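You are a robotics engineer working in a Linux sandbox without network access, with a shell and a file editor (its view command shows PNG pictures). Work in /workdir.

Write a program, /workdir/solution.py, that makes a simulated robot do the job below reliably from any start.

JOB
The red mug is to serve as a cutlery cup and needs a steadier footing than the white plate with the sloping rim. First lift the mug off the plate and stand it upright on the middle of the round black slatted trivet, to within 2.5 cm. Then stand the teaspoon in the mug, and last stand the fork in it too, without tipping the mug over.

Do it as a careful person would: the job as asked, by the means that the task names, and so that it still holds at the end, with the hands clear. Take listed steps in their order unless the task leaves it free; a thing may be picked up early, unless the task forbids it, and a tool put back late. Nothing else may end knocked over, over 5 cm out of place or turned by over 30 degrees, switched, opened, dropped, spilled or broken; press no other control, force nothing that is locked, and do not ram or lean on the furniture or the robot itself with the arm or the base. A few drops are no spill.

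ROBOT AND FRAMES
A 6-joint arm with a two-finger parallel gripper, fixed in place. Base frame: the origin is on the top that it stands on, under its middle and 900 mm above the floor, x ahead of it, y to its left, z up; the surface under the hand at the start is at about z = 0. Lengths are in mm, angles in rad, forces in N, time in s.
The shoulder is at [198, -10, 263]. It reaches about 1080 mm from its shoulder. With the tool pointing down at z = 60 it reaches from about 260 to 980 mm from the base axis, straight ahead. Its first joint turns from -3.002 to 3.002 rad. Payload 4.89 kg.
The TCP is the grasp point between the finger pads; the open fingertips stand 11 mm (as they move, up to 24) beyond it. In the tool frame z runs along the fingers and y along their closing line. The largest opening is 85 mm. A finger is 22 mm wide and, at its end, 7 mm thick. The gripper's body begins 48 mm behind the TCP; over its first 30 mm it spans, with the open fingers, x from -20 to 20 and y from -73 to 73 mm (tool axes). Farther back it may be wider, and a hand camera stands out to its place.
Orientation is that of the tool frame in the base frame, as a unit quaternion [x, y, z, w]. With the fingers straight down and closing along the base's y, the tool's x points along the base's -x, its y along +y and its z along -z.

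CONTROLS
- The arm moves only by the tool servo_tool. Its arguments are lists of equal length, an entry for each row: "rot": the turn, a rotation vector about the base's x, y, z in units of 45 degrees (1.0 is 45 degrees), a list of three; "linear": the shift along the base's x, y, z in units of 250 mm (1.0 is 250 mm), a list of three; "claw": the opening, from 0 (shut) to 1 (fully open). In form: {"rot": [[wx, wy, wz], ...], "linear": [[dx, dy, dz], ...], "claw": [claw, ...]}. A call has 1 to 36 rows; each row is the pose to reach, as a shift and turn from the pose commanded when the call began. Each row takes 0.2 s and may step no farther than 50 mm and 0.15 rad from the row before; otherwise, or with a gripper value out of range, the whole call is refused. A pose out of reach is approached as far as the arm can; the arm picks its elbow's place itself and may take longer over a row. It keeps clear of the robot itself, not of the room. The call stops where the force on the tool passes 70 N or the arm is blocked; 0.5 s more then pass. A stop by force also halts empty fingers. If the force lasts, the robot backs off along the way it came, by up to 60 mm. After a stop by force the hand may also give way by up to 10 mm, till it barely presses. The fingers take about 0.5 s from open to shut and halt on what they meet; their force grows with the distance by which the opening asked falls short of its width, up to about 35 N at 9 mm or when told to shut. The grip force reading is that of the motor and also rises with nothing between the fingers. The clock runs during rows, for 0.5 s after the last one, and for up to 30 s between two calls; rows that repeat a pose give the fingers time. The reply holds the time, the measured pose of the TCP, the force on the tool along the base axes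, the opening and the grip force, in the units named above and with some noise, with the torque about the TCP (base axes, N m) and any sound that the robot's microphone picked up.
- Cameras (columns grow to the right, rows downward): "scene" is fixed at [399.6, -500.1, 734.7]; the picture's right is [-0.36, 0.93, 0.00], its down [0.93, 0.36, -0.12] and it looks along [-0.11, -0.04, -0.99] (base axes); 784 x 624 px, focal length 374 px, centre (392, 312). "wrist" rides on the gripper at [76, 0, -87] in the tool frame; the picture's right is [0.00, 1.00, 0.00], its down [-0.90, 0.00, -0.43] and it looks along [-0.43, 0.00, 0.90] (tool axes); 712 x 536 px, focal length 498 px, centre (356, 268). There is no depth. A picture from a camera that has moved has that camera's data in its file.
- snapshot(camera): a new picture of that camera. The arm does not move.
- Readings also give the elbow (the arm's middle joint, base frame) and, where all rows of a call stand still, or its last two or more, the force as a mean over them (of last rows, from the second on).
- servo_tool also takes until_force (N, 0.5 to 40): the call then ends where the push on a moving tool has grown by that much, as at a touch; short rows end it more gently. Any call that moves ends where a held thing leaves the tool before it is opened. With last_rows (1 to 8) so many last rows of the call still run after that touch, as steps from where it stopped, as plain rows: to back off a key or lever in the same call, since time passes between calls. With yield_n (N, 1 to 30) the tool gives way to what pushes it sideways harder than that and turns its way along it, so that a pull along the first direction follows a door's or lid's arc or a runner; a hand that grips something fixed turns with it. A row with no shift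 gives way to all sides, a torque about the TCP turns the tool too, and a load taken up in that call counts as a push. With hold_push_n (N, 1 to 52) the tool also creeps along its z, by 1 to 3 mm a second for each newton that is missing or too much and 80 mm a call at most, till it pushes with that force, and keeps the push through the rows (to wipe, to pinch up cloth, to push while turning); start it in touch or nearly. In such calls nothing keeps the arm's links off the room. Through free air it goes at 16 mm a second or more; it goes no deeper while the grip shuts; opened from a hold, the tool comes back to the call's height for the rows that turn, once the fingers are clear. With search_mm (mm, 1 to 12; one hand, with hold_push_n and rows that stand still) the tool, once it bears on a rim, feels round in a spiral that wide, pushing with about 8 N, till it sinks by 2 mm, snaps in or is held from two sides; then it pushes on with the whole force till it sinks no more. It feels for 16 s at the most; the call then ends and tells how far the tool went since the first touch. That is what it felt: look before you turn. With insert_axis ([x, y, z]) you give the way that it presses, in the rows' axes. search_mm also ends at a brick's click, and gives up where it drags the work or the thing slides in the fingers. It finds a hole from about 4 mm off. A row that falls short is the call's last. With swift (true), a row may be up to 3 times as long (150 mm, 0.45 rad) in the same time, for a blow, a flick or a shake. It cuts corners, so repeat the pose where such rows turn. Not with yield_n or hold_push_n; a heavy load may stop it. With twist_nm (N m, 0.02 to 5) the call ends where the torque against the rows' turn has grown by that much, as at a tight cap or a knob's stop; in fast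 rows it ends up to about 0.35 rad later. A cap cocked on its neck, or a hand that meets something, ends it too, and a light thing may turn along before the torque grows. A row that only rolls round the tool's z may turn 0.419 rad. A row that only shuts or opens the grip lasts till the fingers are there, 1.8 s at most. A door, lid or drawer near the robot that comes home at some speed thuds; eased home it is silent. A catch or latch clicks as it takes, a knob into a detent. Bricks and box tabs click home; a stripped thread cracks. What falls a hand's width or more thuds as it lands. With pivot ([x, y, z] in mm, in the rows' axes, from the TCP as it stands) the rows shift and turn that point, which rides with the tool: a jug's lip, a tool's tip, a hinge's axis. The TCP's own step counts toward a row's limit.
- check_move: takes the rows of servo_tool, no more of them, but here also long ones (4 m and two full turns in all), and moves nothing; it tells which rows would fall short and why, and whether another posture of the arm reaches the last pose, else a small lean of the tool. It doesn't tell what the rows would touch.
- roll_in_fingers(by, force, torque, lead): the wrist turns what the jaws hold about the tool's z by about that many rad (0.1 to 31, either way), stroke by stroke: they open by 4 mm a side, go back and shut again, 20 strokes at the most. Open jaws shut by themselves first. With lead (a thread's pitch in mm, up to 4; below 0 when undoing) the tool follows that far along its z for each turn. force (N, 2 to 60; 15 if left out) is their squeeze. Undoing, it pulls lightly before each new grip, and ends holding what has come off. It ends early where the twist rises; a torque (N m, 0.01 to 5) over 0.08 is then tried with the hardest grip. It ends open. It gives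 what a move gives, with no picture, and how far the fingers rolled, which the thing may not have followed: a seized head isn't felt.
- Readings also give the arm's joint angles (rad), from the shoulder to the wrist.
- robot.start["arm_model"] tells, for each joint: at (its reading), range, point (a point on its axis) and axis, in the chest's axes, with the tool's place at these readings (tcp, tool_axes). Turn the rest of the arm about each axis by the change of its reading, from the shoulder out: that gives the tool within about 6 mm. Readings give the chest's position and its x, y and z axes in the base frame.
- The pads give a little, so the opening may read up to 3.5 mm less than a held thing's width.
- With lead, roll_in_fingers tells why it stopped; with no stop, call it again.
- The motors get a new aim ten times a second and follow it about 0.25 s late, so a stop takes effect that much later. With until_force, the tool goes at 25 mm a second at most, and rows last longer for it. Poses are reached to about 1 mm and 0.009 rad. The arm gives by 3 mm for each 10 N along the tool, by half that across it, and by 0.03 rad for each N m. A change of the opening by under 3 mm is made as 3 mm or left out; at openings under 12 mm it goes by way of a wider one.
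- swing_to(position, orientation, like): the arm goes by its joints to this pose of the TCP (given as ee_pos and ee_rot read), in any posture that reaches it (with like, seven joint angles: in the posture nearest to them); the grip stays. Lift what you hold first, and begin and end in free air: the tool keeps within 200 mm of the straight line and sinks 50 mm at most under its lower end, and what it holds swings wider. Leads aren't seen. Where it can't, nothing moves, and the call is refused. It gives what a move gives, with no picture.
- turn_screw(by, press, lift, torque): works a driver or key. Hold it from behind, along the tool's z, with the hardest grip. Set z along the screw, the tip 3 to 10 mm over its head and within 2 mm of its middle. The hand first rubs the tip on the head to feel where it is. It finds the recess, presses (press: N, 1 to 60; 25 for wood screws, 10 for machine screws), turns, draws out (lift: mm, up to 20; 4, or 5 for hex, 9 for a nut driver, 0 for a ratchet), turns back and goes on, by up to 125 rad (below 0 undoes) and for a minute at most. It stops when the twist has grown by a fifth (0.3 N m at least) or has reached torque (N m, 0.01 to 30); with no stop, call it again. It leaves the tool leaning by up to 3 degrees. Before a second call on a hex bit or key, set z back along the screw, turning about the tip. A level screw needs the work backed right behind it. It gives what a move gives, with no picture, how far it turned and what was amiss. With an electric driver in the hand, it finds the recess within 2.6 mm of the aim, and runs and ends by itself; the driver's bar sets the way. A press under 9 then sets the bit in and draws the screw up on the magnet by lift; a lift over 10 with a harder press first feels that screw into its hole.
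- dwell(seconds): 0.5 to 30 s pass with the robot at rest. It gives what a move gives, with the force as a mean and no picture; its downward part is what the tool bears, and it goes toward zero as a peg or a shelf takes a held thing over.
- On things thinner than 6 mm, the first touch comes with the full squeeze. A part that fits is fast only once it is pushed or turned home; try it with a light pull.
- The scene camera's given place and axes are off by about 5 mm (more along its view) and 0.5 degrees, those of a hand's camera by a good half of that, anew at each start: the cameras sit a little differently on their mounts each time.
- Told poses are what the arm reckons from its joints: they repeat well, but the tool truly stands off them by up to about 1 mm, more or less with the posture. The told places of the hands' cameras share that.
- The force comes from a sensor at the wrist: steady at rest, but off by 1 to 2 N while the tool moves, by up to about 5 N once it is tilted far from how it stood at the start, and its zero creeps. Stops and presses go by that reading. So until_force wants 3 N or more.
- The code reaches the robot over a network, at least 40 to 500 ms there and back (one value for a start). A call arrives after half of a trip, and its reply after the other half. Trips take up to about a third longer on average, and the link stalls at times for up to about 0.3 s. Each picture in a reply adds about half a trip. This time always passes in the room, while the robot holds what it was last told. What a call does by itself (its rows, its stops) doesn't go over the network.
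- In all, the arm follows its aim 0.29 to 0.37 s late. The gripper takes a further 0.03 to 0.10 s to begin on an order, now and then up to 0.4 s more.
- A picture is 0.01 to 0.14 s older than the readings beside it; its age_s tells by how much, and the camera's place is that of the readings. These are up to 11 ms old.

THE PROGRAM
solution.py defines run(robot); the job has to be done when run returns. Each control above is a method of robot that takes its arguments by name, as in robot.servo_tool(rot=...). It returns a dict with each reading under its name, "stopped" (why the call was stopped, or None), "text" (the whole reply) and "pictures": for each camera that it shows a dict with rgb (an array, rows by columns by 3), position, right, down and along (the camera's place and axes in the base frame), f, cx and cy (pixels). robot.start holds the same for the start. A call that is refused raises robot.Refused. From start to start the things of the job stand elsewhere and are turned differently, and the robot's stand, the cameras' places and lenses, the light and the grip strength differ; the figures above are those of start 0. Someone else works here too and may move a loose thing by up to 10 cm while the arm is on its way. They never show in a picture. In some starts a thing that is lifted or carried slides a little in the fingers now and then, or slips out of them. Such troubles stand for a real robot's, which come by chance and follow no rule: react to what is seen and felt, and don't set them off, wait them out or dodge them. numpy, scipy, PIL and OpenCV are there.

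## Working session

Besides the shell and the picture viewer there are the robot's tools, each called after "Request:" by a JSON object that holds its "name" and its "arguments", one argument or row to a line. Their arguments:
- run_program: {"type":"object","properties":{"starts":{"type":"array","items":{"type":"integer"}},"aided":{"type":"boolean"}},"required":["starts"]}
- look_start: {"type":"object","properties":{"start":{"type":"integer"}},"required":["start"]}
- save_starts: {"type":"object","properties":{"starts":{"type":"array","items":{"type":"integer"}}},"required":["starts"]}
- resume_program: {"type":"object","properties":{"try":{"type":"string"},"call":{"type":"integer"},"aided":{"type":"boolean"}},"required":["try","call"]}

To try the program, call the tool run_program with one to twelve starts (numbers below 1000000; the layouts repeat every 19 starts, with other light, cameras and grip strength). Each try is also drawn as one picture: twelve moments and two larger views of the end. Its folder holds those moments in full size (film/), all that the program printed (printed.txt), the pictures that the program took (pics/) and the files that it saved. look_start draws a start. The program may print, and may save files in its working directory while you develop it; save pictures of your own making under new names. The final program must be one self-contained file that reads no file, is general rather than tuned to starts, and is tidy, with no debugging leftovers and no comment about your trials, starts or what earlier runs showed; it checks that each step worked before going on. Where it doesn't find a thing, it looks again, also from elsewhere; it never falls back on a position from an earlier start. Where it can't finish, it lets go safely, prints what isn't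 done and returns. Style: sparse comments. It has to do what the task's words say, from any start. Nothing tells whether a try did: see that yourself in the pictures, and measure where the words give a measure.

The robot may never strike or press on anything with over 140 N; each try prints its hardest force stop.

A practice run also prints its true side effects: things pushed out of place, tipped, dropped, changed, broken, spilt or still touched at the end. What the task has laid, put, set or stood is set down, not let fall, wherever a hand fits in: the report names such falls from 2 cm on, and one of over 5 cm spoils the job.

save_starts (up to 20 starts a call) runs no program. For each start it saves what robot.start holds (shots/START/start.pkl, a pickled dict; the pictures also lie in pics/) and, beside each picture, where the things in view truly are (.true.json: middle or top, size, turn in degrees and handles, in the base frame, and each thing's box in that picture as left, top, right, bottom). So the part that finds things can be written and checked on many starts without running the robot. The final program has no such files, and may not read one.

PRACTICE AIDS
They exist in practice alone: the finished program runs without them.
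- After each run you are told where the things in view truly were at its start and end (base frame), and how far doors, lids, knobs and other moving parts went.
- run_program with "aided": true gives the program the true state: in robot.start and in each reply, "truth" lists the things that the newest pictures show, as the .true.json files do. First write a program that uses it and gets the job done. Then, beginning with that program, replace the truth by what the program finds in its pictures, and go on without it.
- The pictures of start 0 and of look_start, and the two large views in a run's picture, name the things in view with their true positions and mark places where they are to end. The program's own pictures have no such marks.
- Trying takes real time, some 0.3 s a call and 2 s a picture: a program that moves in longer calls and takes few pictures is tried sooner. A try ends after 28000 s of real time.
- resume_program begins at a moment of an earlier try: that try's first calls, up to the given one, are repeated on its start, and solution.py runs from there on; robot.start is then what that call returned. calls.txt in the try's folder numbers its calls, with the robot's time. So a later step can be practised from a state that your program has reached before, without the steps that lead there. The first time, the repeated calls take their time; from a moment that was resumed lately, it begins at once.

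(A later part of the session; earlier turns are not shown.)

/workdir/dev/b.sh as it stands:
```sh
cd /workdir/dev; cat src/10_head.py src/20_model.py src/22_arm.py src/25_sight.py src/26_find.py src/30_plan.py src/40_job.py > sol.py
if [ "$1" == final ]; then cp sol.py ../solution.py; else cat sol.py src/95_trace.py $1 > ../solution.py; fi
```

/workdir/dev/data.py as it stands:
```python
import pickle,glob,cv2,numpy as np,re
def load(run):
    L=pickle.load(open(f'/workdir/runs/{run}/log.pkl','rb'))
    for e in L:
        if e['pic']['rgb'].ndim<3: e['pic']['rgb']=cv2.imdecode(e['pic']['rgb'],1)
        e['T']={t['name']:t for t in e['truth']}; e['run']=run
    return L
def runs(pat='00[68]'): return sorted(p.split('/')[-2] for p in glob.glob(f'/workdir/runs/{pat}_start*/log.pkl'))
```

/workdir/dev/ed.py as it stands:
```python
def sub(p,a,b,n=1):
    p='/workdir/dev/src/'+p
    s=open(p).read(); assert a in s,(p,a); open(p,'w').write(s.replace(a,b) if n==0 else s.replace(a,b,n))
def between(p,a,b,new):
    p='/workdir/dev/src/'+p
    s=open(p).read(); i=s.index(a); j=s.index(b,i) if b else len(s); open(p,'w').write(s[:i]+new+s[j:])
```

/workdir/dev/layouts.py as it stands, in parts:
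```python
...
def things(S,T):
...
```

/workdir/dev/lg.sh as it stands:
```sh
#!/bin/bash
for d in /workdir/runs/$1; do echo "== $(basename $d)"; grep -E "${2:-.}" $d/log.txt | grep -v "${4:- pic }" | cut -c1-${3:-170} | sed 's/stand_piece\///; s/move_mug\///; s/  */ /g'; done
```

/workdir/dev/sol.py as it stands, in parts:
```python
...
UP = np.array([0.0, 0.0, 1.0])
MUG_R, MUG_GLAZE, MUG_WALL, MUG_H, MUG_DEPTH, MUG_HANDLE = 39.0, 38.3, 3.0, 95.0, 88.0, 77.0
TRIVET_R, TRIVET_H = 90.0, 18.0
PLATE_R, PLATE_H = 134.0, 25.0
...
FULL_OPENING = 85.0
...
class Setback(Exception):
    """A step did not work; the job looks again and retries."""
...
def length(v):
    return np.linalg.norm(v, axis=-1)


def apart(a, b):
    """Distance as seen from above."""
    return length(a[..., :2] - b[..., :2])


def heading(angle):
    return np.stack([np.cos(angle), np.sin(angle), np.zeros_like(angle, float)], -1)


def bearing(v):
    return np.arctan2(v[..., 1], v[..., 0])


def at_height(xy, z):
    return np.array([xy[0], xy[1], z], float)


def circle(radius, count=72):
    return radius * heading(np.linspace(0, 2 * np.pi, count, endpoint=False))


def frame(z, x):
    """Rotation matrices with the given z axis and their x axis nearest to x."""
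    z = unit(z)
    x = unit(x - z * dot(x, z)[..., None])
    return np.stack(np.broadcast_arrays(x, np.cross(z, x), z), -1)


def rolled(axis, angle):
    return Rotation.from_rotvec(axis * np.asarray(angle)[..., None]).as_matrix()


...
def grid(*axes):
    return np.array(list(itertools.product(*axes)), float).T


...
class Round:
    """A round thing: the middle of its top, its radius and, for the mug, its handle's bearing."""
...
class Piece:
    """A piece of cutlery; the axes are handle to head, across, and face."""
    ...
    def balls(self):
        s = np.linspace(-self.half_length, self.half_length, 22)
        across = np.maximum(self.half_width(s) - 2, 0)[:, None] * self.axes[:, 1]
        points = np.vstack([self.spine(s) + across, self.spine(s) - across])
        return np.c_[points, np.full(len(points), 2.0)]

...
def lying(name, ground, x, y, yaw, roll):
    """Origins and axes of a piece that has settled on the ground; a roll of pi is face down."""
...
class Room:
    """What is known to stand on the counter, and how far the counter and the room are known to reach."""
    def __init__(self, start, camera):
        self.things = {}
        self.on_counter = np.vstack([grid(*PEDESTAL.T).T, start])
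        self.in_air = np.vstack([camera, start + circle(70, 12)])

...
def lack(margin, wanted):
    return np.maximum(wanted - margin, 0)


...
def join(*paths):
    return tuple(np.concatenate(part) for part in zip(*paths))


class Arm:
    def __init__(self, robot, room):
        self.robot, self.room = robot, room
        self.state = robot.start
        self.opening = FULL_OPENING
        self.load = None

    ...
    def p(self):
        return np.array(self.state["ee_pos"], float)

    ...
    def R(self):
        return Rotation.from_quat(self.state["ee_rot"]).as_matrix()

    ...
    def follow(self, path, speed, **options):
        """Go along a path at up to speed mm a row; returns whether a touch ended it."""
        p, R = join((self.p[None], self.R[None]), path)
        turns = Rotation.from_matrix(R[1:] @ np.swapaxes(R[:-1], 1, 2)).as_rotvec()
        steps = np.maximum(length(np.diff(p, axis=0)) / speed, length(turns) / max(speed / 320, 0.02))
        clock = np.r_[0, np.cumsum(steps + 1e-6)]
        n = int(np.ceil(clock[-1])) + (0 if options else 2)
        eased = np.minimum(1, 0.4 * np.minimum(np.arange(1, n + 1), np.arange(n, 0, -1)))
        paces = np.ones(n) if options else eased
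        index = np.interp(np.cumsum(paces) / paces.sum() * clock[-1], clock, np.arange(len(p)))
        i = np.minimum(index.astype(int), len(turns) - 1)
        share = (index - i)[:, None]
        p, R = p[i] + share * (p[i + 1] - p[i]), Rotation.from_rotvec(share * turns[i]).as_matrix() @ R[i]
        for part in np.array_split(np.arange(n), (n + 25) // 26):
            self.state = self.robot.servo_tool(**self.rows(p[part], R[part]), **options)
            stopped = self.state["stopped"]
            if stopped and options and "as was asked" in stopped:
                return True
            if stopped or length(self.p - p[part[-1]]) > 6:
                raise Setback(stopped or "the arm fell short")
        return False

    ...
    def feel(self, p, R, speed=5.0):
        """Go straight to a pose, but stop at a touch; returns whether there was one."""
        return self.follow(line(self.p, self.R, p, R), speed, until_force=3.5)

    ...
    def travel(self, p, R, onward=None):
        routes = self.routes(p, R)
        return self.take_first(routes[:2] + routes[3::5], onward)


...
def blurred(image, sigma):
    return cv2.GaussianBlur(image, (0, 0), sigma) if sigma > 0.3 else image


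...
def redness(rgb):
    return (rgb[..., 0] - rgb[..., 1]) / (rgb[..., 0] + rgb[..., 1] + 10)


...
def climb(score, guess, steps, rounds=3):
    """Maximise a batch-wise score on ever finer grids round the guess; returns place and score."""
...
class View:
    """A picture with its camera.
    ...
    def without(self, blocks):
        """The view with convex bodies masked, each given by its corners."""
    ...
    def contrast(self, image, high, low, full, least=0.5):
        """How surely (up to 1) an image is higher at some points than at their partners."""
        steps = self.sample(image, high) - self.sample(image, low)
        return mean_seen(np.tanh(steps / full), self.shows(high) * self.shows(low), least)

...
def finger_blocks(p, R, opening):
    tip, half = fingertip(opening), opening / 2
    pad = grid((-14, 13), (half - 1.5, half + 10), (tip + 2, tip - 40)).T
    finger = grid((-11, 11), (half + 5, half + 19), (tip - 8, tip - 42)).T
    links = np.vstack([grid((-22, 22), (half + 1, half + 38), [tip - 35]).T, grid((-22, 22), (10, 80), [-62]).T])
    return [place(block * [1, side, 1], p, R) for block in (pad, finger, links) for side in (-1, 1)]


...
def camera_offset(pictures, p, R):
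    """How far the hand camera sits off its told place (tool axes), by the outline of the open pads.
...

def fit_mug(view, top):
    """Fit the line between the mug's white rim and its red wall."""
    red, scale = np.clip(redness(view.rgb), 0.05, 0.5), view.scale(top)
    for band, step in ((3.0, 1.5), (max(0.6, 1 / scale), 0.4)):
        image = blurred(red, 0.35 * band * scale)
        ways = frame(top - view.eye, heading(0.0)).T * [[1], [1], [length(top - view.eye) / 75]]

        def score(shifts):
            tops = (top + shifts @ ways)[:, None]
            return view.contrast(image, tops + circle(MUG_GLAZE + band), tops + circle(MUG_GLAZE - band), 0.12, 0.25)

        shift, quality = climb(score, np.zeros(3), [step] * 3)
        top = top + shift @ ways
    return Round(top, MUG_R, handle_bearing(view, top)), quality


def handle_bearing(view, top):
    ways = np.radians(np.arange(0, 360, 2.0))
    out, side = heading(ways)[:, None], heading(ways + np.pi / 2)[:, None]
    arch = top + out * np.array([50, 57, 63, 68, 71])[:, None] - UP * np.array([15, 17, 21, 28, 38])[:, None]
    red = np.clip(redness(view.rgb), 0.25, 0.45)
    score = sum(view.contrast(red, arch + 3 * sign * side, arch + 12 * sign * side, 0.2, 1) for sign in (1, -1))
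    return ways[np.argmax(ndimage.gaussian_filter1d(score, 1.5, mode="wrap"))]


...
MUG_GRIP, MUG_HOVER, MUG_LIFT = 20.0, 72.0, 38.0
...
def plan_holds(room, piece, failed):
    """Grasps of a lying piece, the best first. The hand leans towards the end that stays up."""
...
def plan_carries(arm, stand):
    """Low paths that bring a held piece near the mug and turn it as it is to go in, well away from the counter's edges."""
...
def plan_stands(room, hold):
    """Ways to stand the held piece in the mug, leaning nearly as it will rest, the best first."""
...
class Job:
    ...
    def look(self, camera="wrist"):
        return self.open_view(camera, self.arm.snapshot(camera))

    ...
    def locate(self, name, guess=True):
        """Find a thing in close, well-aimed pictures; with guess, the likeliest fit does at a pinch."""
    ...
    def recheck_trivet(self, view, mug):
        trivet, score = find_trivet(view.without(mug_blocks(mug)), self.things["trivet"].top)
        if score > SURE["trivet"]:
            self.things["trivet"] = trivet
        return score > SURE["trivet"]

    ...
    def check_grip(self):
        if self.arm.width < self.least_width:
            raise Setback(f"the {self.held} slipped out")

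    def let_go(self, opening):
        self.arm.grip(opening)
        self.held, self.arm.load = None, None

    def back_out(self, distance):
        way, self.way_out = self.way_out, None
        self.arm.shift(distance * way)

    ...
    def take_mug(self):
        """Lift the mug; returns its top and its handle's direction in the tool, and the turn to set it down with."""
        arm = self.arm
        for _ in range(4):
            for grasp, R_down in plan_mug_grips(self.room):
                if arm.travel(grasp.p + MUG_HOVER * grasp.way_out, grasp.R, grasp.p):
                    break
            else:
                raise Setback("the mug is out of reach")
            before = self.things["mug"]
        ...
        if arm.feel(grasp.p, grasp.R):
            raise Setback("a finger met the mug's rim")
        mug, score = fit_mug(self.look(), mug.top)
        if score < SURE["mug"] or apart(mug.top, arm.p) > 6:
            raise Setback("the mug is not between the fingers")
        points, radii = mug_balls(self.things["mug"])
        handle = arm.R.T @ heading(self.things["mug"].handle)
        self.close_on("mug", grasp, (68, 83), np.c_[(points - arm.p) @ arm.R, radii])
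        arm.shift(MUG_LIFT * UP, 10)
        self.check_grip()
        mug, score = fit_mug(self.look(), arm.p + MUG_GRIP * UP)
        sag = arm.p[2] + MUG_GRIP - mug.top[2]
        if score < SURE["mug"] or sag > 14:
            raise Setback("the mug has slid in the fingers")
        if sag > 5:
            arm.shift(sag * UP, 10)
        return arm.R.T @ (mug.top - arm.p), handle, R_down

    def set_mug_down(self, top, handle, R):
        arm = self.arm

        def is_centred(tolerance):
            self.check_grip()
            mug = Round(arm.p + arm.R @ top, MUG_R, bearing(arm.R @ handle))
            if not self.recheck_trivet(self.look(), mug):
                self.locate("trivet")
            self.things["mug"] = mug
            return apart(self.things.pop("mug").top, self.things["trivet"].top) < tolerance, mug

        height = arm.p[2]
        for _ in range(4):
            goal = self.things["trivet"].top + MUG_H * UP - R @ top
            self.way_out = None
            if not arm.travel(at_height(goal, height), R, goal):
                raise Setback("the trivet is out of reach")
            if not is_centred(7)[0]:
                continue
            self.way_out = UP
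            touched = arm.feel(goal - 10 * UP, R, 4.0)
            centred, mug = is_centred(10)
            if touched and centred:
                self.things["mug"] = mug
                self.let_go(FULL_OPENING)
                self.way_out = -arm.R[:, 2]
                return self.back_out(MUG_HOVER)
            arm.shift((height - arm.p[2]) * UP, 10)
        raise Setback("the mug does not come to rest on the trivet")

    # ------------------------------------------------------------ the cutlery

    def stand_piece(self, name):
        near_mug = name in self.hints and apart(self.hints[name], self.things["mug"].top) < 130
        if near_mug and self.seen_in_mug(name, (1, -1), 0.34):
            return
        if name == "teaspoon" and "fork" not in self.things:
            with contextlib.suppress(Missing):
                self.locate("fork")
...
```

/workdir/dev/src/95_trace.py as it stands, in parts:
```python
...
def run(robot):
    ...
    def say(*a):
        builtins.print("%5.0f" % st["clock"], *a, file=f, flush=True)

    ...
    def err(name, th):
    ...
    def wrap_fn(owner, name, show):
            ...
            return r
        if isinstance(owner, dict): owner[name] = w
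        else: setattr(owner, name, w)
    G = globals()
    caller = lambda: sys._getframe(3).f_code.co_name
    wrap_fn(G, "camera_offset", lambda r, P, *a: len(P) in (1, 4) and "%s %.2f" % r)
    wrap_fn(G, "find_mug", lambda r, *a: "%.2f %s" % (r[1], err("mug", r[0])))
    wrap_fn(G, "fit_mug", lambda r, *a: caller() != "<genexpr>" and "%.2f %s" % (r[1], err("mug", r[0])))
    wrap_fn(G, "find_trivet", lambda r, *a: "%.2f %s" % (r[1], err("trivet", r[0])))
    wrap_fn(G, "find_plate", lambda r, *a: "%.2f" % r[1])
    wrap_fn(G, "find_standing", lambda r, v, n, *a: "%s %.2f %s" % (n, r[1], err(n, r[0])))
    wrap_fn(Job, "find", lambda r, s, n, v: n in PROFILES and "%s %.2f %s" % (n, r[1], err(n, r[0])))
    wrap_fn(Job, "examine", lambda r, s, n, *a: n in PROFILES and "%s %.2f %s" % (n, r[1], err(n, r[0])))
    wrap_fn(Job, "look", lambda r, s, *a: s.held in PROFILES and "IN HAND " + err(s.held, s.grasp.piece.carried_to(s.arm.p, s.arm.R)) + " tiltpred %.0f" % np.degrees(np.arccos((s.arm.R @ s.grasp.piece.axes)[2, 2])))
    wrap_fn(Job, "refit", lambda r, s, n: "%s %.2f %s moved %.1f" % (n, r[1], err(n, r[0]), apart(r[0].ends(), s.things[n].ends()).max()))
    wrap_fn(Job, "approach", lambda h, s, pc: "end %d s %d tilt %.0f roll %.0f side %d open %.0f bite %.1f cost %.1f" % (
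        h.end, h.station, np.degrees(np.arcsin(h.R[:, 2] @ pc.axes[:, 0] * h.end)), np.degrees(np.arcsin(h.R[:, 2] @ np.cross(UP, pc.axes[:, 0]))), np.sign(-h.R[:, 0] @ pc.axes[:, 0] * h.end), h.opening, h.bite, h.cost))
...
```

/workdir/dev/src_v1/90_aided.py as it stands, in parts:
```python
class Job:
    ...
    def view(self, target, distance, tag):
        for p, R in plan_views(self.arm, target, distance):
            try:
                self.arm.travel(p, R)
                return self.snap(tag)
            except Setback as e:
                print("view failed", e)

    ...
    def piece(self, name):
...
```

View /workdir/dev/a.png

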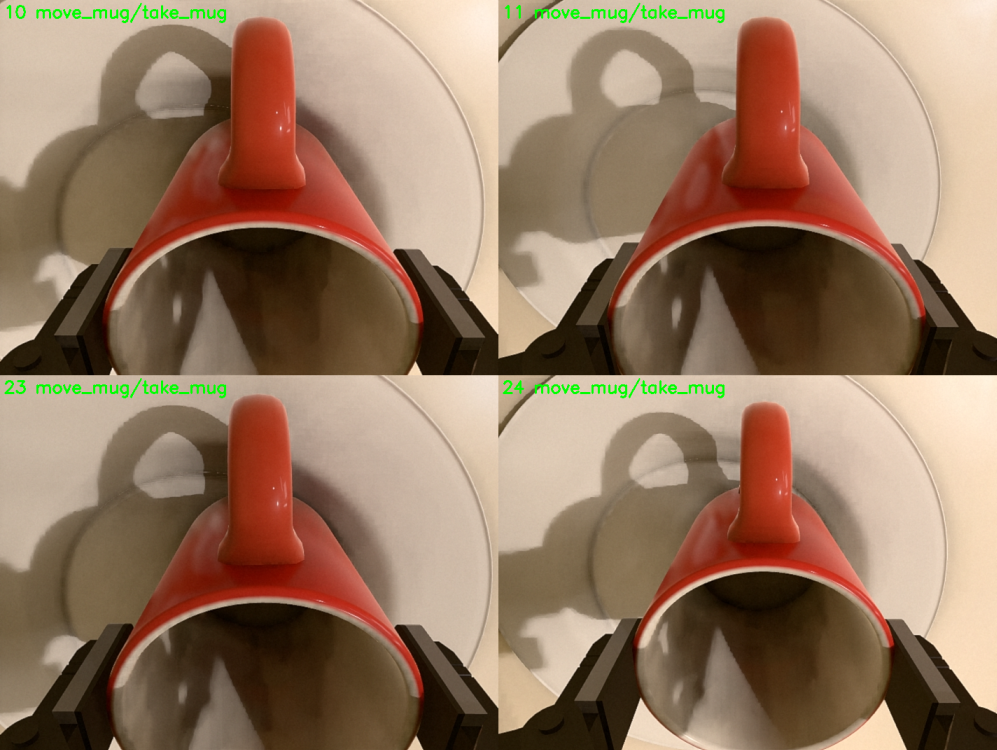

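```bash
cd /workdir/dev && cat > e1.py <<'EOF'
from ed import *
sub('10_head.py','''    return Rotation.from_rotvec(axis * np.asarray(angle)[..., None]).as_matrix()
''','''    turns = axis * np.asarray(angle)[..., None]
    return Rotation.from_rotvec(turns.reshape(-1, 3)).as_matrix().reshape(turns.shape + (3,))
''')
between('26_find.py','def fit_mug(view, top):','def handle_bearing','''def rim_score(view, band):
    """A score for places of the mug's top, by the line between its white rim and its red wall."""
    red = blurred(np.clip(redness(view.rgb), 0.05, 0.5), 0.35 * band[1])
    outer, inner = circle(MUG_GLAZE + band[0]), circle(MUG_GLAZE - band[0])
    return lambda tops: view.contrast(red, tops[:, None] + outer, tops[:, None] + inner, 0.12, 0.25)


def fit_mug(view, top):
    scale = view.scale(top)
    for band, step in ((3.0, 1.5), (max(0.6, 1 / scale), 0.4)):
        score = rim_score(view, (band, band * scale))
        ways = frame(top - view.eye, heading(0.0)).T * [[1], [1], [length(top - view.eye) / 75]]
        shift, quality = climb(lambda shifts: score(top + shifts @ ways), np.zeros(3), [step] * 3)
        top = top + shift @ ways
    return Round(top, MUG_R, handle_bearing(view, top)), quality


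def fit_held_mug(view, top):
    """The top of the mug in the fingers, where it can slide down but hardly sideways."""
    shifts = grid((-1.5, 0, 1.5), (-1.5, 0, 1.5), np.arange(-36, 5)).T
    scores = rim_score(view, (1.2, 1.2 * view.scale(top)))(top + shifts) - 0.01 * length(shifts[:, :2])
    return top + shifts[np.argmax(scores)], scores.max()


''')
EOF
python e1.py; ./b.sh; cat > t30.py <<'EOF'
import sys,glob,os
from data import *
import sol
from sol import *
np.set_printoptions(precision=1,suppress=True)
for d in sorted(glob.glob('../runs/01[3-6]_start*')):
    run=os.path.basename(d)
    try: L=load(run)
    except Exception as e: continue
    P=[e for e in L if e['cam']=='wrist' and e['width']>84][:8]
    off,sc=camera_offset([e['pic'] for e in P],P[0]['p'],P[0]['R'])
    out=[]
    for e in L:
        if e['cam']=='wrist' and 70<e['width']<82:
            t=[t for t in e['truth'] if t['name']=='mug']
            if not t: continue
            t=t[0]; c=np.array(t['centre']); true=at_height(c-18.5*heading(np.radians(t['yaw'])),t['foot_top_z'][1])
            v=View(e['pic']); v.eye+=e['R']@off; v=v.without(finger_blocks(e['p'],e['R'],e['width']))
            top,s=fit_held_mug(v,e['p']+MUG_GRIP*UP)
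            out.append('%.2f sag %.0f err %s'%(s,e['p'][2]+20-true[2],(top-true).round()))
    print(run,' | '.join(out[:1]+out[-3:]))
EOF
python t30.py
```

```text
013_start0 0.86 sag 0 err [ 1. -1. -5.] | 0.86 sag 0 err [ 1. -1. -5.] | 0.85 sag -0 err [ 1. -1. -6.] | 0.86 sag 0 err [ 0. -1. -5.]
013_start1 0.87 sag -1 err [ 1.  1. -4.] | 0.87 sag -1 err [ 1.  1. -4.] | 0.88 sag -1 err [ 2. -1. -4.] | 0.87 sag -0 err [ 1.  1. -2.]
013_start18 0.88 sag -1 err [-1. -1. -5.] | 0.88 sag -1 err [-1. -1. -5.] | 0.92 sag 1 err [-1.  2. -3.] | 0.93 sag 2 err [-1.  2. -2.]
013_start2 0.87 sag -0 err [ 1.  2. -2.] | 0.87 sag -0 err [ 1.  2. -2.] | 0.89 sag -0 err [ 0.  2. -2.] | 0.89 sag -0 err [-0.  2. -1.]
013_start3 0.91 sag -0 err [ 1.  0. -3.] | 0.91 sag -0 err [ 1.  0. -3.] | 0.91 sag -0 err [ 0.  0. -3.] | 0.91 sag -0 err [ 0.  1. -3.]
013_start4 0.87 sag -1 err [-2. -3. -5.] | 0.87 sag -1 err [-2. -3. -5.] | 0.87 sag -0 err [-1. -3. -4.] | 0.86 sag -0 err [-1. -3. -4.]
014_start10 0.86 sag 0 err [ 1. -1. -2.] | 0.86 sag 0 err [ 1. -1. -2.] | 0.89 sag -0 err [ 1.  0. -2.] | 0.89 sag 0 err [-1.  2.  0.]
014_start11 0.88 sag 0 err [ 1.  2. -2.] | 0.88 sag 0 err [ 1.  2. -2.] | 0.87 sag 0 err [ 1.  1. -2.] | 0.88 sag 0 err [ 1.  2. -2.]
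014_start12 0.81 sag 8 err [-4. -2.  8.] | 0.86 sag 7 err [-3.  1.  5.] | 0.87 sag 7 err [-3.  1.  4.] | 0.87 sag 6 err [-3.  0.  3.]
014_start18 0.87 sag -1 err [ 1.  1. -1.] | 0.87 sag -1 err [ 1.  1. -1.] | 0.87 sag -1 err [-0. -1. -4.] | 0.88 sag -1 err [ 0. -1. -4.]
014_start6 0.90 sag 0 err [ 2. -0. -3.] | 0.90 sag 0 err [ 2. -0. -3.] | 0.87 sag -0 err [ 2.  1. -3.] | 0.89 sag 0 err [ 2. -1. -4.]
014_start8 0.87 sag 0 err [ 0. -1. -2.] | 0.87 sag 0 err [ 0. -1. -2.] | 0.88 sag 0 err [ 2. -1. -4.] | 0.89 sag 1 err [ 3. -0. -3.]
014_start9 0.65 sag 24 err [ 1. -0. -2.] | 0.90 sag 1 err [ 1. -1. -1.] | 0.90 sag -1 err [ 1. -0. -3.] | 0.92 sag -1 err [ 1.  1. -2.]
015_start12 0.87 sag 1 err [ 2.  0. -2.] | 0.87 sag 1 err [ 2.  0. -2.] | 0.86 sag 0 err [ 1.  0. -3.] | 0.87 sag -0 err [ 2.  0. -2.]
015_start13 0.85 sag 0 err [ 2. -0. -1.] | 0.85 sag 0 err [ 2. -0. -1.] | 0.88 sag 0 err [ 2. -1. -2.] | 0.88 sag 0 err [ 3.  0. -2.]
015_start14 0.89 sag -0 err [ 1.  0. -3.] | 0.89 sag -0 err [ 1.  0. -3.] | 0.90 sag -1 err [ 2.  0. -4.] | 0.88 sag -1 err [ 1.  0. -4.]
015_start15 0.89 sag -0 err [-0.  2. -1.] | 0.89 sag -0 err [-0.  2. -1.] | 0.88 sag -0 err [-0.  1. -2.] | 0.87 sag -0 err [ 0.  1. -1.]
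015_start16 0.87 sag -0 err [ 3. -2. -4.] | 0.87 sag -0 err [ 3. -2. -4.] | 0.87 sag -1 err [ 1. -1. -3.] | 0.88 sag -0 err [ 3. -1. -4.]
015_start17 0.86 sag -0 err [ 2. -1. -3.] | 0.86 sag -0 err [ 2. -1. -3.] | 0.86 sag -1 err [ 2. -2. -4.] | 0.88 sag 0 err [-0. -2. -1.]
015_start7 0.90 sag -1 err [ 1. -1. -3.] | 0.90 sag -1 err [ 1. -1. -3.] | 0.90 sag -1 err [ 1. -1. -3.] | 0.90 sag 0 err [ 1.  0. -3.]
016_start12 0.87 sag -0 err [ 2.  0. -3.] | 0.72 sag 19 err [-3. -1. 10.] | 0.75 sag 18 err [-3. -2.  9.] | 0.74 sag 18 err [-4. -1.  9.]
016_start18 0.88 sag -1 err [-0. -0. -5.] | 0.88 sag -1 err [-0. -0. -5.] | 0.93 sag 2 err [-0.  2. -3.] | 0.91 sag 2 err [-0.  2. -3.]
016_start2 0.88 sag -1 err [ 1.  2. -2.] | 0.88 sag -1 err [ 1.  2. -2.] | 0.87 sag -1 err [ 1.  2. -3.] | 0.88 sag -0 err [ 0.  2. -1.]
016_start9 0.88 sag -1 err [ 2.  2. -3.] | 0.88 sag -1 err [ 2.  2. -3.] | 0.87 sag -2 err [ 2.  1. -4.] | 0.89 sag -2 err [ 3. -1. -4.]
```

```bash
cd /workdir/dev && cat > t31.py <<'EOF'
import sys,glob,os
from data import *
from sol import *
np.set_printoptions(precision=1,suppress=True)
for run in ('014_start12','016_start12','014_start9','016_start9'):
    L=load(run)
    P=[e for e in L if e['cam']=='wrist' and e['width']>84][:8]
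    off,sc=camera_offset([e['pic'] for e in P],P[0]['p'],P[0]['R'])
    for i,e in enumerate(L):
        if e['cam']=='wrist' and 70<e['width']<82:
            t=[t for t in e['truth'] if t['name']=='mug'][0]
            c=np.array(t['centre']); true=at_height(c-18.5*heading(np.radians(t['yaw'])),t['foot_top_z'][1])
            v=View(e['pic']); v.eye+=e['R']@off; v=v.without(finger_blocks(e['p'],e['R'],e['width']))
            res=[]
            for b in (0.6,1.2):
                sh=grid(np.arange(-12,12.1,.75),np.arange(-3,3.1,.75),np.arange(-36,5,.75)).T
                tops=e['p']+20*UP+sh[:,:1]*e['R'][:,0]+sh[:,1:2]*e['R'][:,1]+sh[:,2:]*UP
                f=rim_score(v,(b,b*v.scale(true))); s=np.concatenate([f(x) for x in np.array_split(tops,5)])
                res.append('%.2f %s'%(s.max(),(tops[s.argmax()]-true)@e['R']))
            print(run,i,'true in tool',(true-e['p'])@e['R'],t['tilt'],t['foot_top_z'],res)
            if i>14 and run!='016_start12': break
EOF
python t31.py | awk 'NR<4 || NR%3==0'
```

```text
014_start12 4 true in tool [ -5.5   0.5 -12. ] 0 [43.0, 138.0] ['0.97 [-0.5 -2.  -1.3]', '0.97 [ 0.2 -2.  -1.3]']
014_start12 5 true in tool [ -5.9  -0.3 -13.3] 0 [42.0, 139.0] ['0.97 [ 0.6 -1.8 -0.7]', '0.97 [ 0.6 -1.8  0.1]']
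014_start12 6 true in tool [ -5.4   0.2 -12.1] 0 [18.0, 113.0] ['0.97 [ 0.1 -1.8 -1.9]', '0.97 [ 0.1 -1.8 -1.2]']
016_start12 11 true in tool [  0.4  -0.4 -20.3] 0 [44.0, 139.0] ['0.88 [-1.2 -0.3  1.8]', '0.90 [-3.5  1.2  5.6]']
016_start12 14 true in tool [  0.7   0.1 -20.1] 0 [51.0, 146.0] ['0.88 [-1.4 -0.2  1.6]', '0.93 [-2.9 -1.7  5.4]']
016_start12 17 true in tool [  0.4  -0.1 -20.7] 0 [22.0, 118.0] ['0.89 [-4.1 -0.6  6.7]', '0.94 [-4.1 -0.6  7.5]']
016_start12 24 true in tool [-1.9 -0.2 -1. ] 0 [25.0, 120.0] ['0.77 [-0.4  0.2 -0.3]', '0.77 [  5.6  -2.1 -14.5]']
014_start9 4 true in tool [1.1 0.2 3.8] 0 [20.0, 116.0] ['0.75 [-1.1 -0.2  1.7]', '0.69 [-1.1 -0.2  2.5]']
014_start9 11 true in tool [  0.9   0.3 -20.7] 0 [18.0, 114.0] ['0.91 [-0.8 -0.3  2.2]', '0.93 [-0.1  1.2  1.4]']
016_start9 11 true in tool [  1.1   0.5 -21.9] 0 [18.0, 114.0] ['0.89 [-1.9  0.2  1.9]', '0.92 [-2.7  0.2  3.4]']
```

```bash
cd /workdir/dev && cat > e1.py <<'EOF'
from ed import *
between('26_find.py','def rim_score(view, band):','def handle_bearing','''def rim_score(view, top, band):
    """A score for places of the mug's top near a given one, by the line between its white rim and its red wall."""
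    red = blurred(np.clip(redness(view.rgb), 0.05, 0.5), 0.35 * band * view.scale(top))
    outer, inner = circle(MUG_GLAZE + band), circle(MUG_GLAZE - band)
    return lambda tops: view.contrast(red, tops[:, None] + outer, tops[:, None] + inner, 0.12, 0.25)


def fit_mug(view, top):
    for band, step in ((3.0, 1.5), (max(0.6, 1 / view.scale(top)), 0.4)):
        score = rim_score(view, top, band)
        ways = frame(top - view.eye, heading(0.0)).T * [[1], [1], [length(top - view.eye) / 75]]
        shift, quality = climb(lambda shifts: score(top + shifts @ ways), np.zeros(3), [step] * 3)
        top = top + shift @ ways
    return Round(top, MUG_R, handle_bearing(view, top)), quality


def fit_held_mug(view, top, closing):
    """The top of the mug in the fingers, where it may have slid along the pads."""
    shifts = grid(np.arange(-12, 12.1, 0.75), np.arange(-2, 2.1), np.arange(-36, 3.1, 0.75)).T
    tops = top + shifts @ frame(UP, np.cross(closing, UP)).T
    scores = rim_score(view, top, 0.6)(tops) - 0.004 * length(shifts)
    return tops[np.argmax(scores)], scores.max()


''')
sub('22_arm.py','''raise Setback(stopped or "the arm fell short")''','''raise Setback(stopped or "the arm fell short")''')
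between('40_job.py','''        arm.shift(MUG_LIFT * UP, 10)''','''    # ------------------------------------------------------------ the cutlery''','''        arm.shift(MUG_LIFT * UP, 10)
        return handle, R_down

    def measure_held_mug(self, handle):
        """Check in a new picture that the mug still sits well in the fingers and where the trivet is."""
        arm, view = self.arm, self.look()
        self.check_grip()
        top, score = fit_held_mug(view, arm.p + MUG_GRIP * UP, arm.R[:, 1])
        if score < 0.5 or top[2] < arm.p[2] + 3:
            raise Setback("the mug has slid in the fingers")
        return Round(top, MUG_R, bearing(arm.R @ handle)), view

    def set_mug_down(self, handle, R):
        arm = self.arm
        mug, _ = self.measure_held_mug(handle)
        for _ in range(4):
            goal = self.things["trivet"].top + MUG_H * UP - R @ arm.R.T @ (mug.top - arm.p)
            arm.shift(lack(mug.top[2], MUG_H + TRIVET_H + 24) * UP, 10)
            self.way_out = None
            if not arm.travel(at_height(goal, arm.p[2]), R, goal):
                raise Setback("the trivet is out of reach")
            mug, view = self.measure_held_mug(handle)
            if not self.recheck_trivet(view, mug):
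                self.locate("trivet")
                mug, _ = self.measure_held_mug(handle)
            if apart(mug.top, self.things["trivet"].top) > 8:
                continue
            self.way_out = UP
            touched = arm.feel(at_height(arm.p, TRIVET_H + MUG_H - MUG_GRIP - 10), R, 4.0)
            mug, view = self.measure_held_mug(handle)
            if touched and self.recheck_trivet(view, mug) and apart(mug.top, self.things["trivet"].top) < 12:
                self.things["mug"] = mug
                self.let_go(FULL_OPENING)
                self.way_out = -arm.R[:, 2]
                self.back_out(MUG_HOVER)
                return
        raise Setback("the mug does not come to rest on the trivet")

''')
sub('40_job.py','''"""Lift the mug; returns its top and its handle's direction in the tool, and the turn to set it down with."""''','''"""Lift the mug; returns its handle's direction in the tool, and the tool's turn for setting it down."""''')
sub('95_trace.py','''    wrap_fn(G, "find_trivet"''','''    wrap_fn(G, "fit_held_mug", lambda r, *a: "%.2f %s" % (r[1], err("mug", Round(r[0], 1))))
    def _init(self, text):
        Exception.__init__(self, text); say("  raise", text[:80], np.array(st["state"]["ee_pos"]))
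    Setback.__init__ = _init
    wrap_fn(G, "find_trivet"''')
EOF
python e1.py; ./b.sh; cat > t32.py <<'EOF'
from sol import *
import time
class Rb: start=dict(ee_pos=[382,61,72.],ee_rot=[0,1,0,0],gripper_width=7.)
room=Room(np.array([152,-603,270.]),np.array([400,-500,735.]))
room.things.update(mug=Round(np.array([756,87,113.]),MUG_R,1.0),trivet=Round(np.array([756,87,18.]),TRIVET_R),plate=Round(np.array([552,-201,25.]),PLATE_R))
o,a=lying('teaspoon',room.ground,*np.array([[382.,61,0.4,0]]).T)
pc=Piece('teaspoon',o[0],a[0])
h=plan_holds(room,pc,[])[0]; print(h.end,h.station,h.cost)
arm=Arm(Rb,room); arm.state=dict(ee_pos=h.p+45*UP,ee_rot=Rotation.from_matrix(h.R).as_quat(),gripper_width=5); arm.load=h.piece.balls()
s=plan_stands(room,h)[0]
t=time.time(); c=plan_carries(arm,s); print(time.time()-t,[p[-1].round() for p,R in c])
EOF
python t32.py
```

```text
-1 12 0.5
0.560305118560791 [array([643.,  22.,  71.]), array([643.,  22.,  71.]), array([664.,  -5.,  71.]), array([664.,  -5.,  71.])]
```

Request:
{"name": "run_program", "arguments": {
  "starts": [12,9,18,2],
  "aided": true
}}

```text
start 12: the program ran to its end; ended at 335 s after 167 calls; force stops 0; side effects: none; picture: runs/017_start12/film.png
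truly, at the start (base frame, mm): mug middle [532.0, -231.0, 54.0], turned -180.0 degrees; trivet middle [752.0, 87.0, 9.0], turned 91.0 degrees; teaspoon middle [365.0, 41.0, 7.0], turned -129.0 degrees; clean mug top [550.0, -231.0, 13.0], turned -180.0 degrees; fork middle [305.0, -106.0, 11.0], turned -24.0 degrees; dinner plate middle [589.0, -230.0, 13.0], turned -180.0 degrees; egg cup middle [369.0, -350.0, 31.0], turned 180.0 degrees
truly, at the end (base frame, mm): mug middle [732.0, 96.0, 64.0], turned 178.0 degrees; trivet middle [751.0, 88.0, 9.0], turned 91.0 degrees; teaspoon middle [755.0, 97.0, 84.0], turned -44.0 degrees; clean mug top [752.0, 90.0, 25.0], turned 178.0 degrees; fork middle [739.0, 125.0, 101.0], turned 95.0 degrees; dinner plate middle [589.0, -230.0, 13.0], turned -180.0 degrees
Setback: stopped in row 6: the held thing left the tool; the commanded pose is now the measured one.
Setback: stopped in row 8: the held thing left the tool; the commanded pose is now the measured one.
Setback: stopped in row 6: the held thing left the tool; the commanded pose is now the measured one.
Setback: stopped in row 6: the held thing left the tool; the commanded pose is now the measured one.
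Done. The mug stands 19 mm from the trivet's middle, with the teaspoon and the fork in it.

start 9: the program ran to its end; ended at 215 s after 99 calls; force stops 0; side effects: none; picture: runs/017_start9/film.png
truly, at the start (base frame, mm): mug middle [530.0, -144.0, 54.0], turned -180.0 degrees; trivet middle [661.0, 160.0, 9.0], turned 116.0 degrees; teaspoon middle [412.0, 168.0, 7.0], turned -162.0 degrees; clean mug top [548.0, -144.0, 13.0], turned -180.0 degrees; fork middle [317.0, 26.0, 11.0], turned -12.0 degrees; dinner plate middle [565.0, -130.0, 13.0], turned 180.0 degrees; egg cup middle [345.0, -250.0, 31.0], turned 180.0 degrees
truly, at the end (base frame, mm): mug middle [643.0, 158.0, 66.0], turned -180.0 degrees; trivet middle [661.0, 160.0, 9.0], turned 116.0 degrees; teaspoon middle [658.0, 163.0, 84.0], turned 86.0 degrees; clean mug top [661.0, 158.0, 25.0], turned -180.0 degrees; fork middle [673.0, 181.0, 105.0], turned 80.0 degrees; dinner plate middle [565.0, -131.0, 13.0], turned -180.0 degrees
Setback: stopped in row 6: the held thing left the tool; the commanded pose is now the measured one.
Done. The mug stands 2 mm from the trivet's middle, with the teaspoon and the fork in it.

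start 18: the program ran to its end; ended at 175 s after 86 calls; force stops 0; side effects: none; picture: runs/017_start18/film.png
truly, at the start (base frame, mm): mug middle [42.0, -484.0, 54.0], turned 90.0 degrees; trivet middle [298.0, -616.0, 9.0], turned 89.0 degrees; teaspoon middle [265.0, -291.0, 7.0], turned -125.0 degrees; fork middle [50.0, -269.0, 11.0], turned -15.0 degrees; dinner plate middle [20.0, -482.0, 13.0], turned 90.0 degrees; egg cup middle [-100.0, -262.0, 31.0], turned 90.0 degrees
truly, at the end (base frame, mm): mug middle [296.0, -598.0, 66.0], turned 90.0 degrees; trivet middle [298.0, -616.0, 9.0], turned 89.0 degrees; teaspoon middle [301.0, -619.0, 84.0], turned -67.0 degrees; clean mug top [296.0, -615.0, 25.0], turned 90.0 degrees; fork middle [295.0, -643.0, 106.0], turned -78.0 degrees; dinner plate middle [20.0, -482.0, 13.0], turned 90.0 degrees
Done. The mug stands 1 mm from the trivet's middle, with the teaspoon and the fork in it.

start 2: the program ran to its end; ended at 148 s after 80 calls; force stops 0; side effects: none; picture: runs/017_start2/film.png
truly, at the start (base frame, mm): mug middle [419.0, -88.0, 54.0], turned -180.0 degrees; trivet middle [575.0, 197.0, 9.0], turned 123.0 degrees; teaspoon middle [286.0, 217.0, 7.0], turned -99.0 degrees; clean mug top [437.0, -88.0, 13.0], turned -180.0 degrees; fork middle [242.0, 28.0, 11.0], turned 91.0 degrees; dinner plate middle [440.0, -80.0, 13.0], turned 180.0 degrees
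truly, at the end (base frame, mm): mug middle [557.0, 194.0, 66.0], turned 180.0 degrees; trivet middle [575.0, 197.0, 9.0], turned 123.0 degrees; teaspoon middle [579.0, 206.0, 84.0], turned -99.0 degrees; clean mug top [575.0, 194.0, 25.0], turned 180.0 degrees; fork middle [559.0, 174.0, 104.0], turned -113.0 degrees; dinner plate middle [440.0, -80.0, 13.0], turned -180.0 degrees
Done. The mug stands 1 mm from the trivet's middle, with the teaspoon and the fork in it.
```

```bash
cd /workdir/dev && ./lg.sh '017_start12' '.' 150 'camera_off\| pic \|find_triv\| find \|find_plate'; ./lg.sh '017_start9' 'approach|close_on|##|STOP|standing|WAY|take_first|raise' 150
```

```text
== 017_start12
 7 find_mug 0.94 err [-1.8 1.1 -1.3] tilt 0
 12 find_mug 0.76 err [0.5 1. 0.1] tilt 0
 14 find_mug 0.90 err [ 0.1 1.1 -0.1] tilt 0
 19 fit_mug 0.99 err [ 0.2 -0.2 0.2] tilt 0
 21 close_on mug w 77.1 off [-0.1 -0.3 0.3] tau 0
 23 fit_held_mug 0.88 err [ 3.1 0.1 -5.4] tilt 0
 30 take_first True to [750. 87. 123.]
 30 fit_held_mug 0.92 err [-1.9 0.9 -0.8] tilt 2
 32 STOP stopped in row 8: the force on the tool changed by as much a [] at [750.8 86.9 98.9] w 77.1 F [0.2, 0.4, -2.3]
 32 fit_held_mug 0.91 err [-2.9 0.6 -0.8] tilt 2
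 34 let_go at [750.8 86.9 98.9] tau 0
 36 find_mug 0.92 err [0.4 0.8 0. ] tilt 0
 50 examine fork 0.59 err [ 1.1 -1.1 -1.9] face 1.0 tilt 0
 60 examine teaspoon 0.46 err [-1.3 1.3 2.6] face 1.0 tilt 0
 72 approach end 1 s -20 tilt 44 roll -0 side 1 open 26 bite 4.3 cost 2.2
 72 refit teaspoon 0.30 err [ 4. -0.5 1.9] face 1.0 tilt 0 moved 6.1
 80 refit teaspoon 0.11 err [ 3.8 -1.1 2.4] face 1.0 tilt 0 moved 1.8
 83 close_on teaspoon w 7.0 off [ 0.1 -0.5 0.2] tau 44
 85 STOP stopped in row 6: the held thing left the tool; the commande [] at [380.5 59.8 69.4] w 0.0 F [-1.1, -0.4, 1.1]
 85 raise stopped in row 6: the held thing left the tool; the commanded pose is now the me [380.5 59.8 69.4]
 85 ## Setback: stopped in row 6: the held thing left the tool; the commanded pose is now the measured one.
 100 examine teaspoon 0.48 err [ 2.9 -0.3 1.9] face 1.0 tilt 0
 109 approach end 1 s -20 tilt 28 roll 0 side 1 open 26 bite 2.9 cost 2.5
 109 refit teaspoon 0.38 err [ 3.7 -0.1 2.1] face 1.0 tilt 0 moved 1.0
 118 STOP stopped in row 7: the force on the tool changed by as much a [] at [382. 61.4 26.4] w 25.9 F [-0.7, -0.1, 2.0]
 119 refit teaspoon 0.18 err [ 6.8 -0.6 2. ] face 1.0 tilt 0 moved 3.1
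 122 close_on teaspoon w 7.0 off [-0.6 0.5 -0.4] tau 28
 127 STOP stopped in row 8: the held thing left the tool; the commande [] at [540.6 56.5 72.3] w 0.0 F [-0.6, -0.4, 1.6]
 127 raise stopped in row 8: the held thing left the tool; the commanded pose is now the me [540.6 56.5 72.3]
 127 ## Setback: stopped in row 8: the held thing left the tool; the commanded pose is now the measured one.
 140 examine teaspoon 0.51 err [1.7 0.1 2.7] face 1.0 tilt 18
 156 approach end -1 s 12 tilt 20 roll 0 side 1 open 23 bite 9.7 cost 0.0
 156 refit teaspoon 0.40 err [-1.7 -0.3 2.7] face 1.0 tilt 18 moved 3.4
 165 STOP stopped in row 6: the force on the tool changed by as much a [] at [460.6 40.8 26.6] w 23.0 F [-0.2, 0.6, -0.1]
 166 refit teaspoon 0.34 err [-1.2 -0.2 2.8] face 1.0 tilt 18 moved 0.7
 169 close_on teaspoon w 6.1 off [ 0.2 -0.1 0.5] tau 20
 171 STOP stopped in row 6: the held thing left the tool; the commande [] at [461. 41.3 71.7] w 0.0 F [0.0, 0.6, -1.1]
 171 raise stopped in row 6: the held thing left the tool; the commanded pose is now the me [461. 41.3 71.7]
 171 ## Setback: stopped in row 6: the held thing left the tool; the commanded pose is now the measured one.
 184 examine teaspoon 0.51 err [-0.5 -1.8 2. ] face 1.0 tilt 0
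 193 approach end -1 s 12 tilt 20 roll 0 side 1 open 23 bite 9.4 cost 0.0
 193 refit teaspoon 0.41 err [-2.5 -0.9 2.2] face 1.0 tilt 0 moved 2.2
 202 STOP stopped in row 6: the force on the tool changed by as much a [] at [471. 42.3 26.6] w 22.7 F [-0.1, 0.8, 0.0]
 203 refit teaspoon 0.36 err [-2.6 -0.3 2.1] face 1.0 tilt 0 moved 1.3
 206 close_on teaspoon w 6.4 off [ 0.2 0. -0.2] tau 20
 208 STOP stopped in row 6: the held thing left the tool; the commande [] at [470.8 42.2 71.1] w 0.0 F [-0.4, 1.0, -1.5]
 208 raise stopped in row 6: the held thing left the tool; the commanded pose is now the me [470.8 42.2 71.1]
 208 ## Setback: stopped in row 6: the held thing left the tool; the commanded pose is now the measured one.
 222 examine teaspoon 0.49 err [-0.5 -1.1 2.1] face 1.0 tilt 5
 230 approach end -1 s 12 tilt 20 roll -0 side 1 open 23 bite 9.3 cost 0.0
 230 refit teaspoon 0.38 err [-1.7 -0.8 1.9] face 1.0 tilt 5 moved 1.8
 239 STOP stopped in row 6: the force on the tool changed by as much a [] at [472.1 46.1 26.5] w 23.0 F [-0.1, 0.4, 0.1]
 240 refit teaspoon 0.35 err [-2.3 -0.4 2.1] face 1.0 tilt 5 moved 0.9
 243 close_on teaspoon w 6.1 off [ 0.1 0.2 -0.2] tau 20
 251 take_first True to [662. -4. 72.]
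 256 take_first True to [771. 71. 218.]
 262 look IN HAND err [-1.4 -0.4 2.1] face 0.5 tilt 56 tiltpred 57
 262 fit_mug 0.64 err [-3.4 2.7 4.9] tilt 0
 263 let_go at [756.1 86.7 118.2] tau 37
 270 find_mug 0.86 err [-3. -0.8 0.3] tilt 0
 270 find_standing teaspoon 0.37 err [-3.5 -2.6 4.2] face 0.6 tilt 54
 276 examine fork 0.62 err [-3.4 -1.6 -1.9] face 1.0 tilt 0
 294 approach end -1 s 6 tilt 36 roll 0 side 1 open 24 bite 8.4 cost 0.9
 294 refit fork 0.29 err [-2.3 -0.9 -2.3] face 1.0 tilt 0 moved 1.5
 303 refit fork 0.40 err [-2.1 -0.5 -2. ] face 1.0 tilt 0 moved 0.6
 306 close_on fork w 7.0 off [-0.2 -0.2 0.3] tau 36
 316 take_first True to [630. -33. 72.]
 322 take_first True to [735. 109. 245.]
 327 look IN HAND err [-1.7 0.1 -2.4] face 0.4 tilt 65 tiltpred 65
 328 let_go at [735.8 93.4 142.7] tau 29
 334 find_mug 0.85 err [-3.3 4.3 -5. ] tilt 8
 334 find_standing fork 0.50 err [ 5.9 -0.8 1.3] face 0.7 tilt 42
 334 ## Done. The mug stands 19 mm from the trivet's middle, with the teaspoon and the fork in it.
 334 end cpu 87
== 017_start9
 21 close_on mug w 77.2 off [-0.4 0.5 0.1] tau 0
 24 STOP stopped in row 6: the held thing left the tool; the commande [] at [ 550. -142.9 124.7] w 0.0 F [0.1, 4.5, 12.1]
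 24 raise stopped in row 6: the held thing left the tool; the commanded pose is now the me [ 550. -142.9 124.7]
 24 ## Setback: stopped in row 6: the held thing left the tool; the commanded pose is now the measured one.
 50 close_on mug w 77.2 off [-0. -0.3 0.5] tau 0
 59 take_first True to [661. 158. 118.]
 63 STOP stopped in row 9: the force on the tool changed by as much a [] at [661.4 157.4 92.4] w 77.2 F [0.3, 0.2, -2.3]
 100 approach end -1 s 12 tilt 20 roll 0 side -1 open 23 bite 9.3 cost 1.0
 113 close_on teaspoon w 6.0 off [0.1 0.4 0.4] tau 20
 131 take_first True to [569. 66. 72.]
 136 take_first True to [661. 182. 219.]
 152 find_standing teaspoon 0.43 err [-3. 0. 5.3] face 0.6 tilt 54
 169 approach end -1 s 6 tilt 20 roll -0 side -1 open 24 bite 7.5 cost 0.3
 183 close_on fork w 7.5 off [-0.5 0.4 -0.2] tau 20
 192 take_first True to [576. 9. 72.]
 198 take_first True to [676. 158. 244.]
 214 find_standing fork 0.54 err [-3.6 -0. -2.6] face 0.7 tilt 51
 214 ## Done. The mug stands 2 mm from the trivet's middle, with the teaspoon and the fork in it.
```

View /workdir/runs/017_start12/film.png

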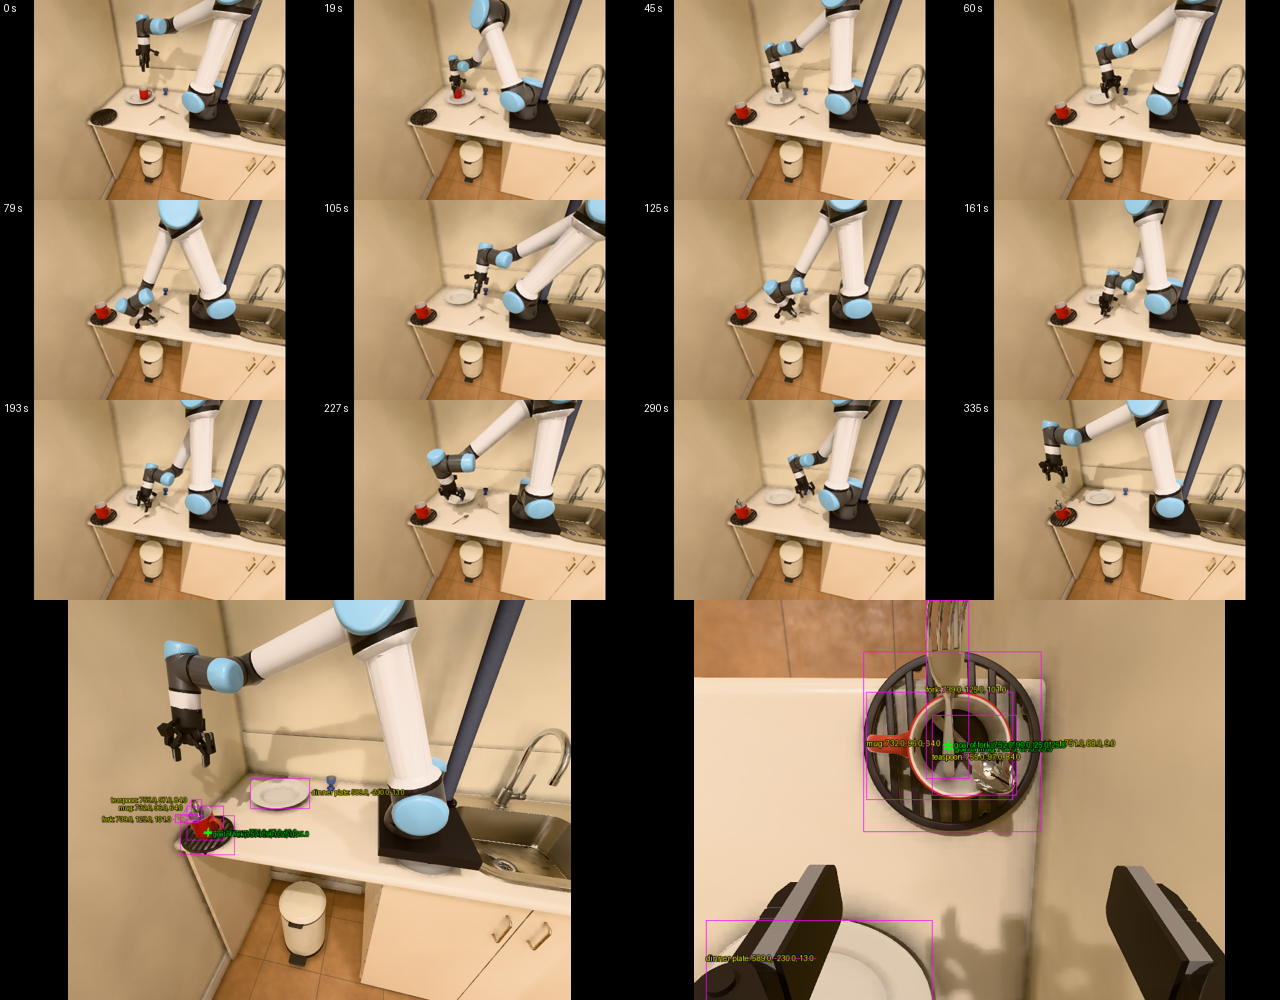

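```bash
cd /workdir/dev && cat > t33.py <<'EOF'
import sys
from data import *
L=load(sys.argv[1])
last=None
for i,e in enumerate(L):
    T={t['name']:t for t in e['truth']}
    s=' | '.join('%s %s tilt %s z %s yaw %s'%(n,T[n]['centre'],T[n]['tilt'],T[n]['foot_top_z'],T[n]['yaw']) for n in ('trivet','mug') if n in T)
    if s!=last and s: print(i,e['tag'],s)
    last=s or last
print(L[-1]['truth'])
EOF
python t33.py 017_start12 | cut -c1-1500; cp ../runs/017_start12/film/$(ls ../runs/017_start12/film | tail -1) b.png; ls ../runs/017_start12/film
```

```text
0 move_mug/locate/examine trivet [752.0, 87.0, 9.0] tilt 0 z [0.0, 18.0] yaw 91.0 | mug [532.0, -231.0, 54.0] tilt 0 z [6.0, 101.0] yaw -180.0
2 move_mug/take_mug trivet [752.0, 87.0, 9.0] tilt 0 z [0.0, 18.0] yaw 91.0 | mug [595.0, -235.0, 54.0] tilt 0 z [6.0, 101.0] yaw 178.0
5 move_mug/set_mug_down/measure_held_mug trivet [752.0, 87.0, 9.0] tilt 0 z [0.0, 18.0] yaw 91.0 | mug [595.0, -234.0, 91.0] tilt 0 z [44.0, 139.0] yaw 178.0
6 move_mug/set_mug_down/measure_held_mug trivet [752.0, 87.0, 9.0] tilt 0 z [0.0, 18.0] yaw 91.0 | mug [732.0, 87.0, 90.0] tilt 2 z [40.0, 139.0] yaw 178.0
7 move_mug/set_mug_down/measure_held_mug trivet [752.0, 87.0, 9.0] tilt 0 z [0.0, 18.0] yaw 91.0 | mug [733.0, 87.0, 66.0] tilt 2 z [16.0, 116.0] yaw 178.0
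8 move_mug trivet [752.0, 87.0, 9.0] tilt 0 z [0.0, 18.0] yaw 91.0 | mug [735.0, 88.0, 66.0] tilt 0 z [18.0, 113.0] yaw 178.0
38 stand_piece/seen_in_mug trivet [751.0, 88.0, 9.0] tilt 8 z [-16.0, 34.0] yaw 91.0 | mug [732.0, 96.0, 64.0] tilt 8 z [9.0, 120.0] yaw 178.0
[{'name': 'mug', 'centre': [732.0, 96.0, 64.0], 'size': [116.0, 78.0, 95.0], 'yaw': 178.0, 'tilt': 8, 'foot_top_z': [9.0, 120.0], 'handles': [[678.0, 99.0, 69.0]]}, {'name': 'trivet', 'centre': [751.0, 88.0, 9.0], 'size': [180.0, 180.0, 18.0], 'yaw': 91.0, 'tilt': 8, 'foot_top_z': [-16.0, 34.0]}, {'name': 'teaspoon', 'centre': [755.0, 97.0, 84.0], 'size': [140.0, 29.0, 14.0], 'yaw': -44.0, 'tilt': 61, 'foot_top_z': [19.0, 150.0], 'handles': [[748.0, 103.0, 67.0]]}, {'name': 'clean mug', 'top': [752.0, 90.0, 25.0], 'size': [51.0, 51.0], 'yaw': 178.0}, {'name': 'fork', 'centre': [739.0, 125.0, 101.0], 'size': [195.0, 25.0, 22.0], 'yaw': 95.0, 'tilt': 42, 'foot_top_z': [27.0, 175.0], 'handles': [[741.0, 107.0, 80.0]]}, {'name': 'dinner plate', 'centre': [589.0, -230.0, 13.0], 'size': [270.0, 266.0, 25.0], 'yaw': -180.0, 'tilt': 0, 'foot_top_z': [0.0, 25.0]}]
00_0s.png
01_19s.png
02_45s.png
03_60s.png
04_79s.png
05_105s.png
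06_125s.png
07_161s.png
08_193s.png
09_227s.png
10_290s.png
11_335s.png
```

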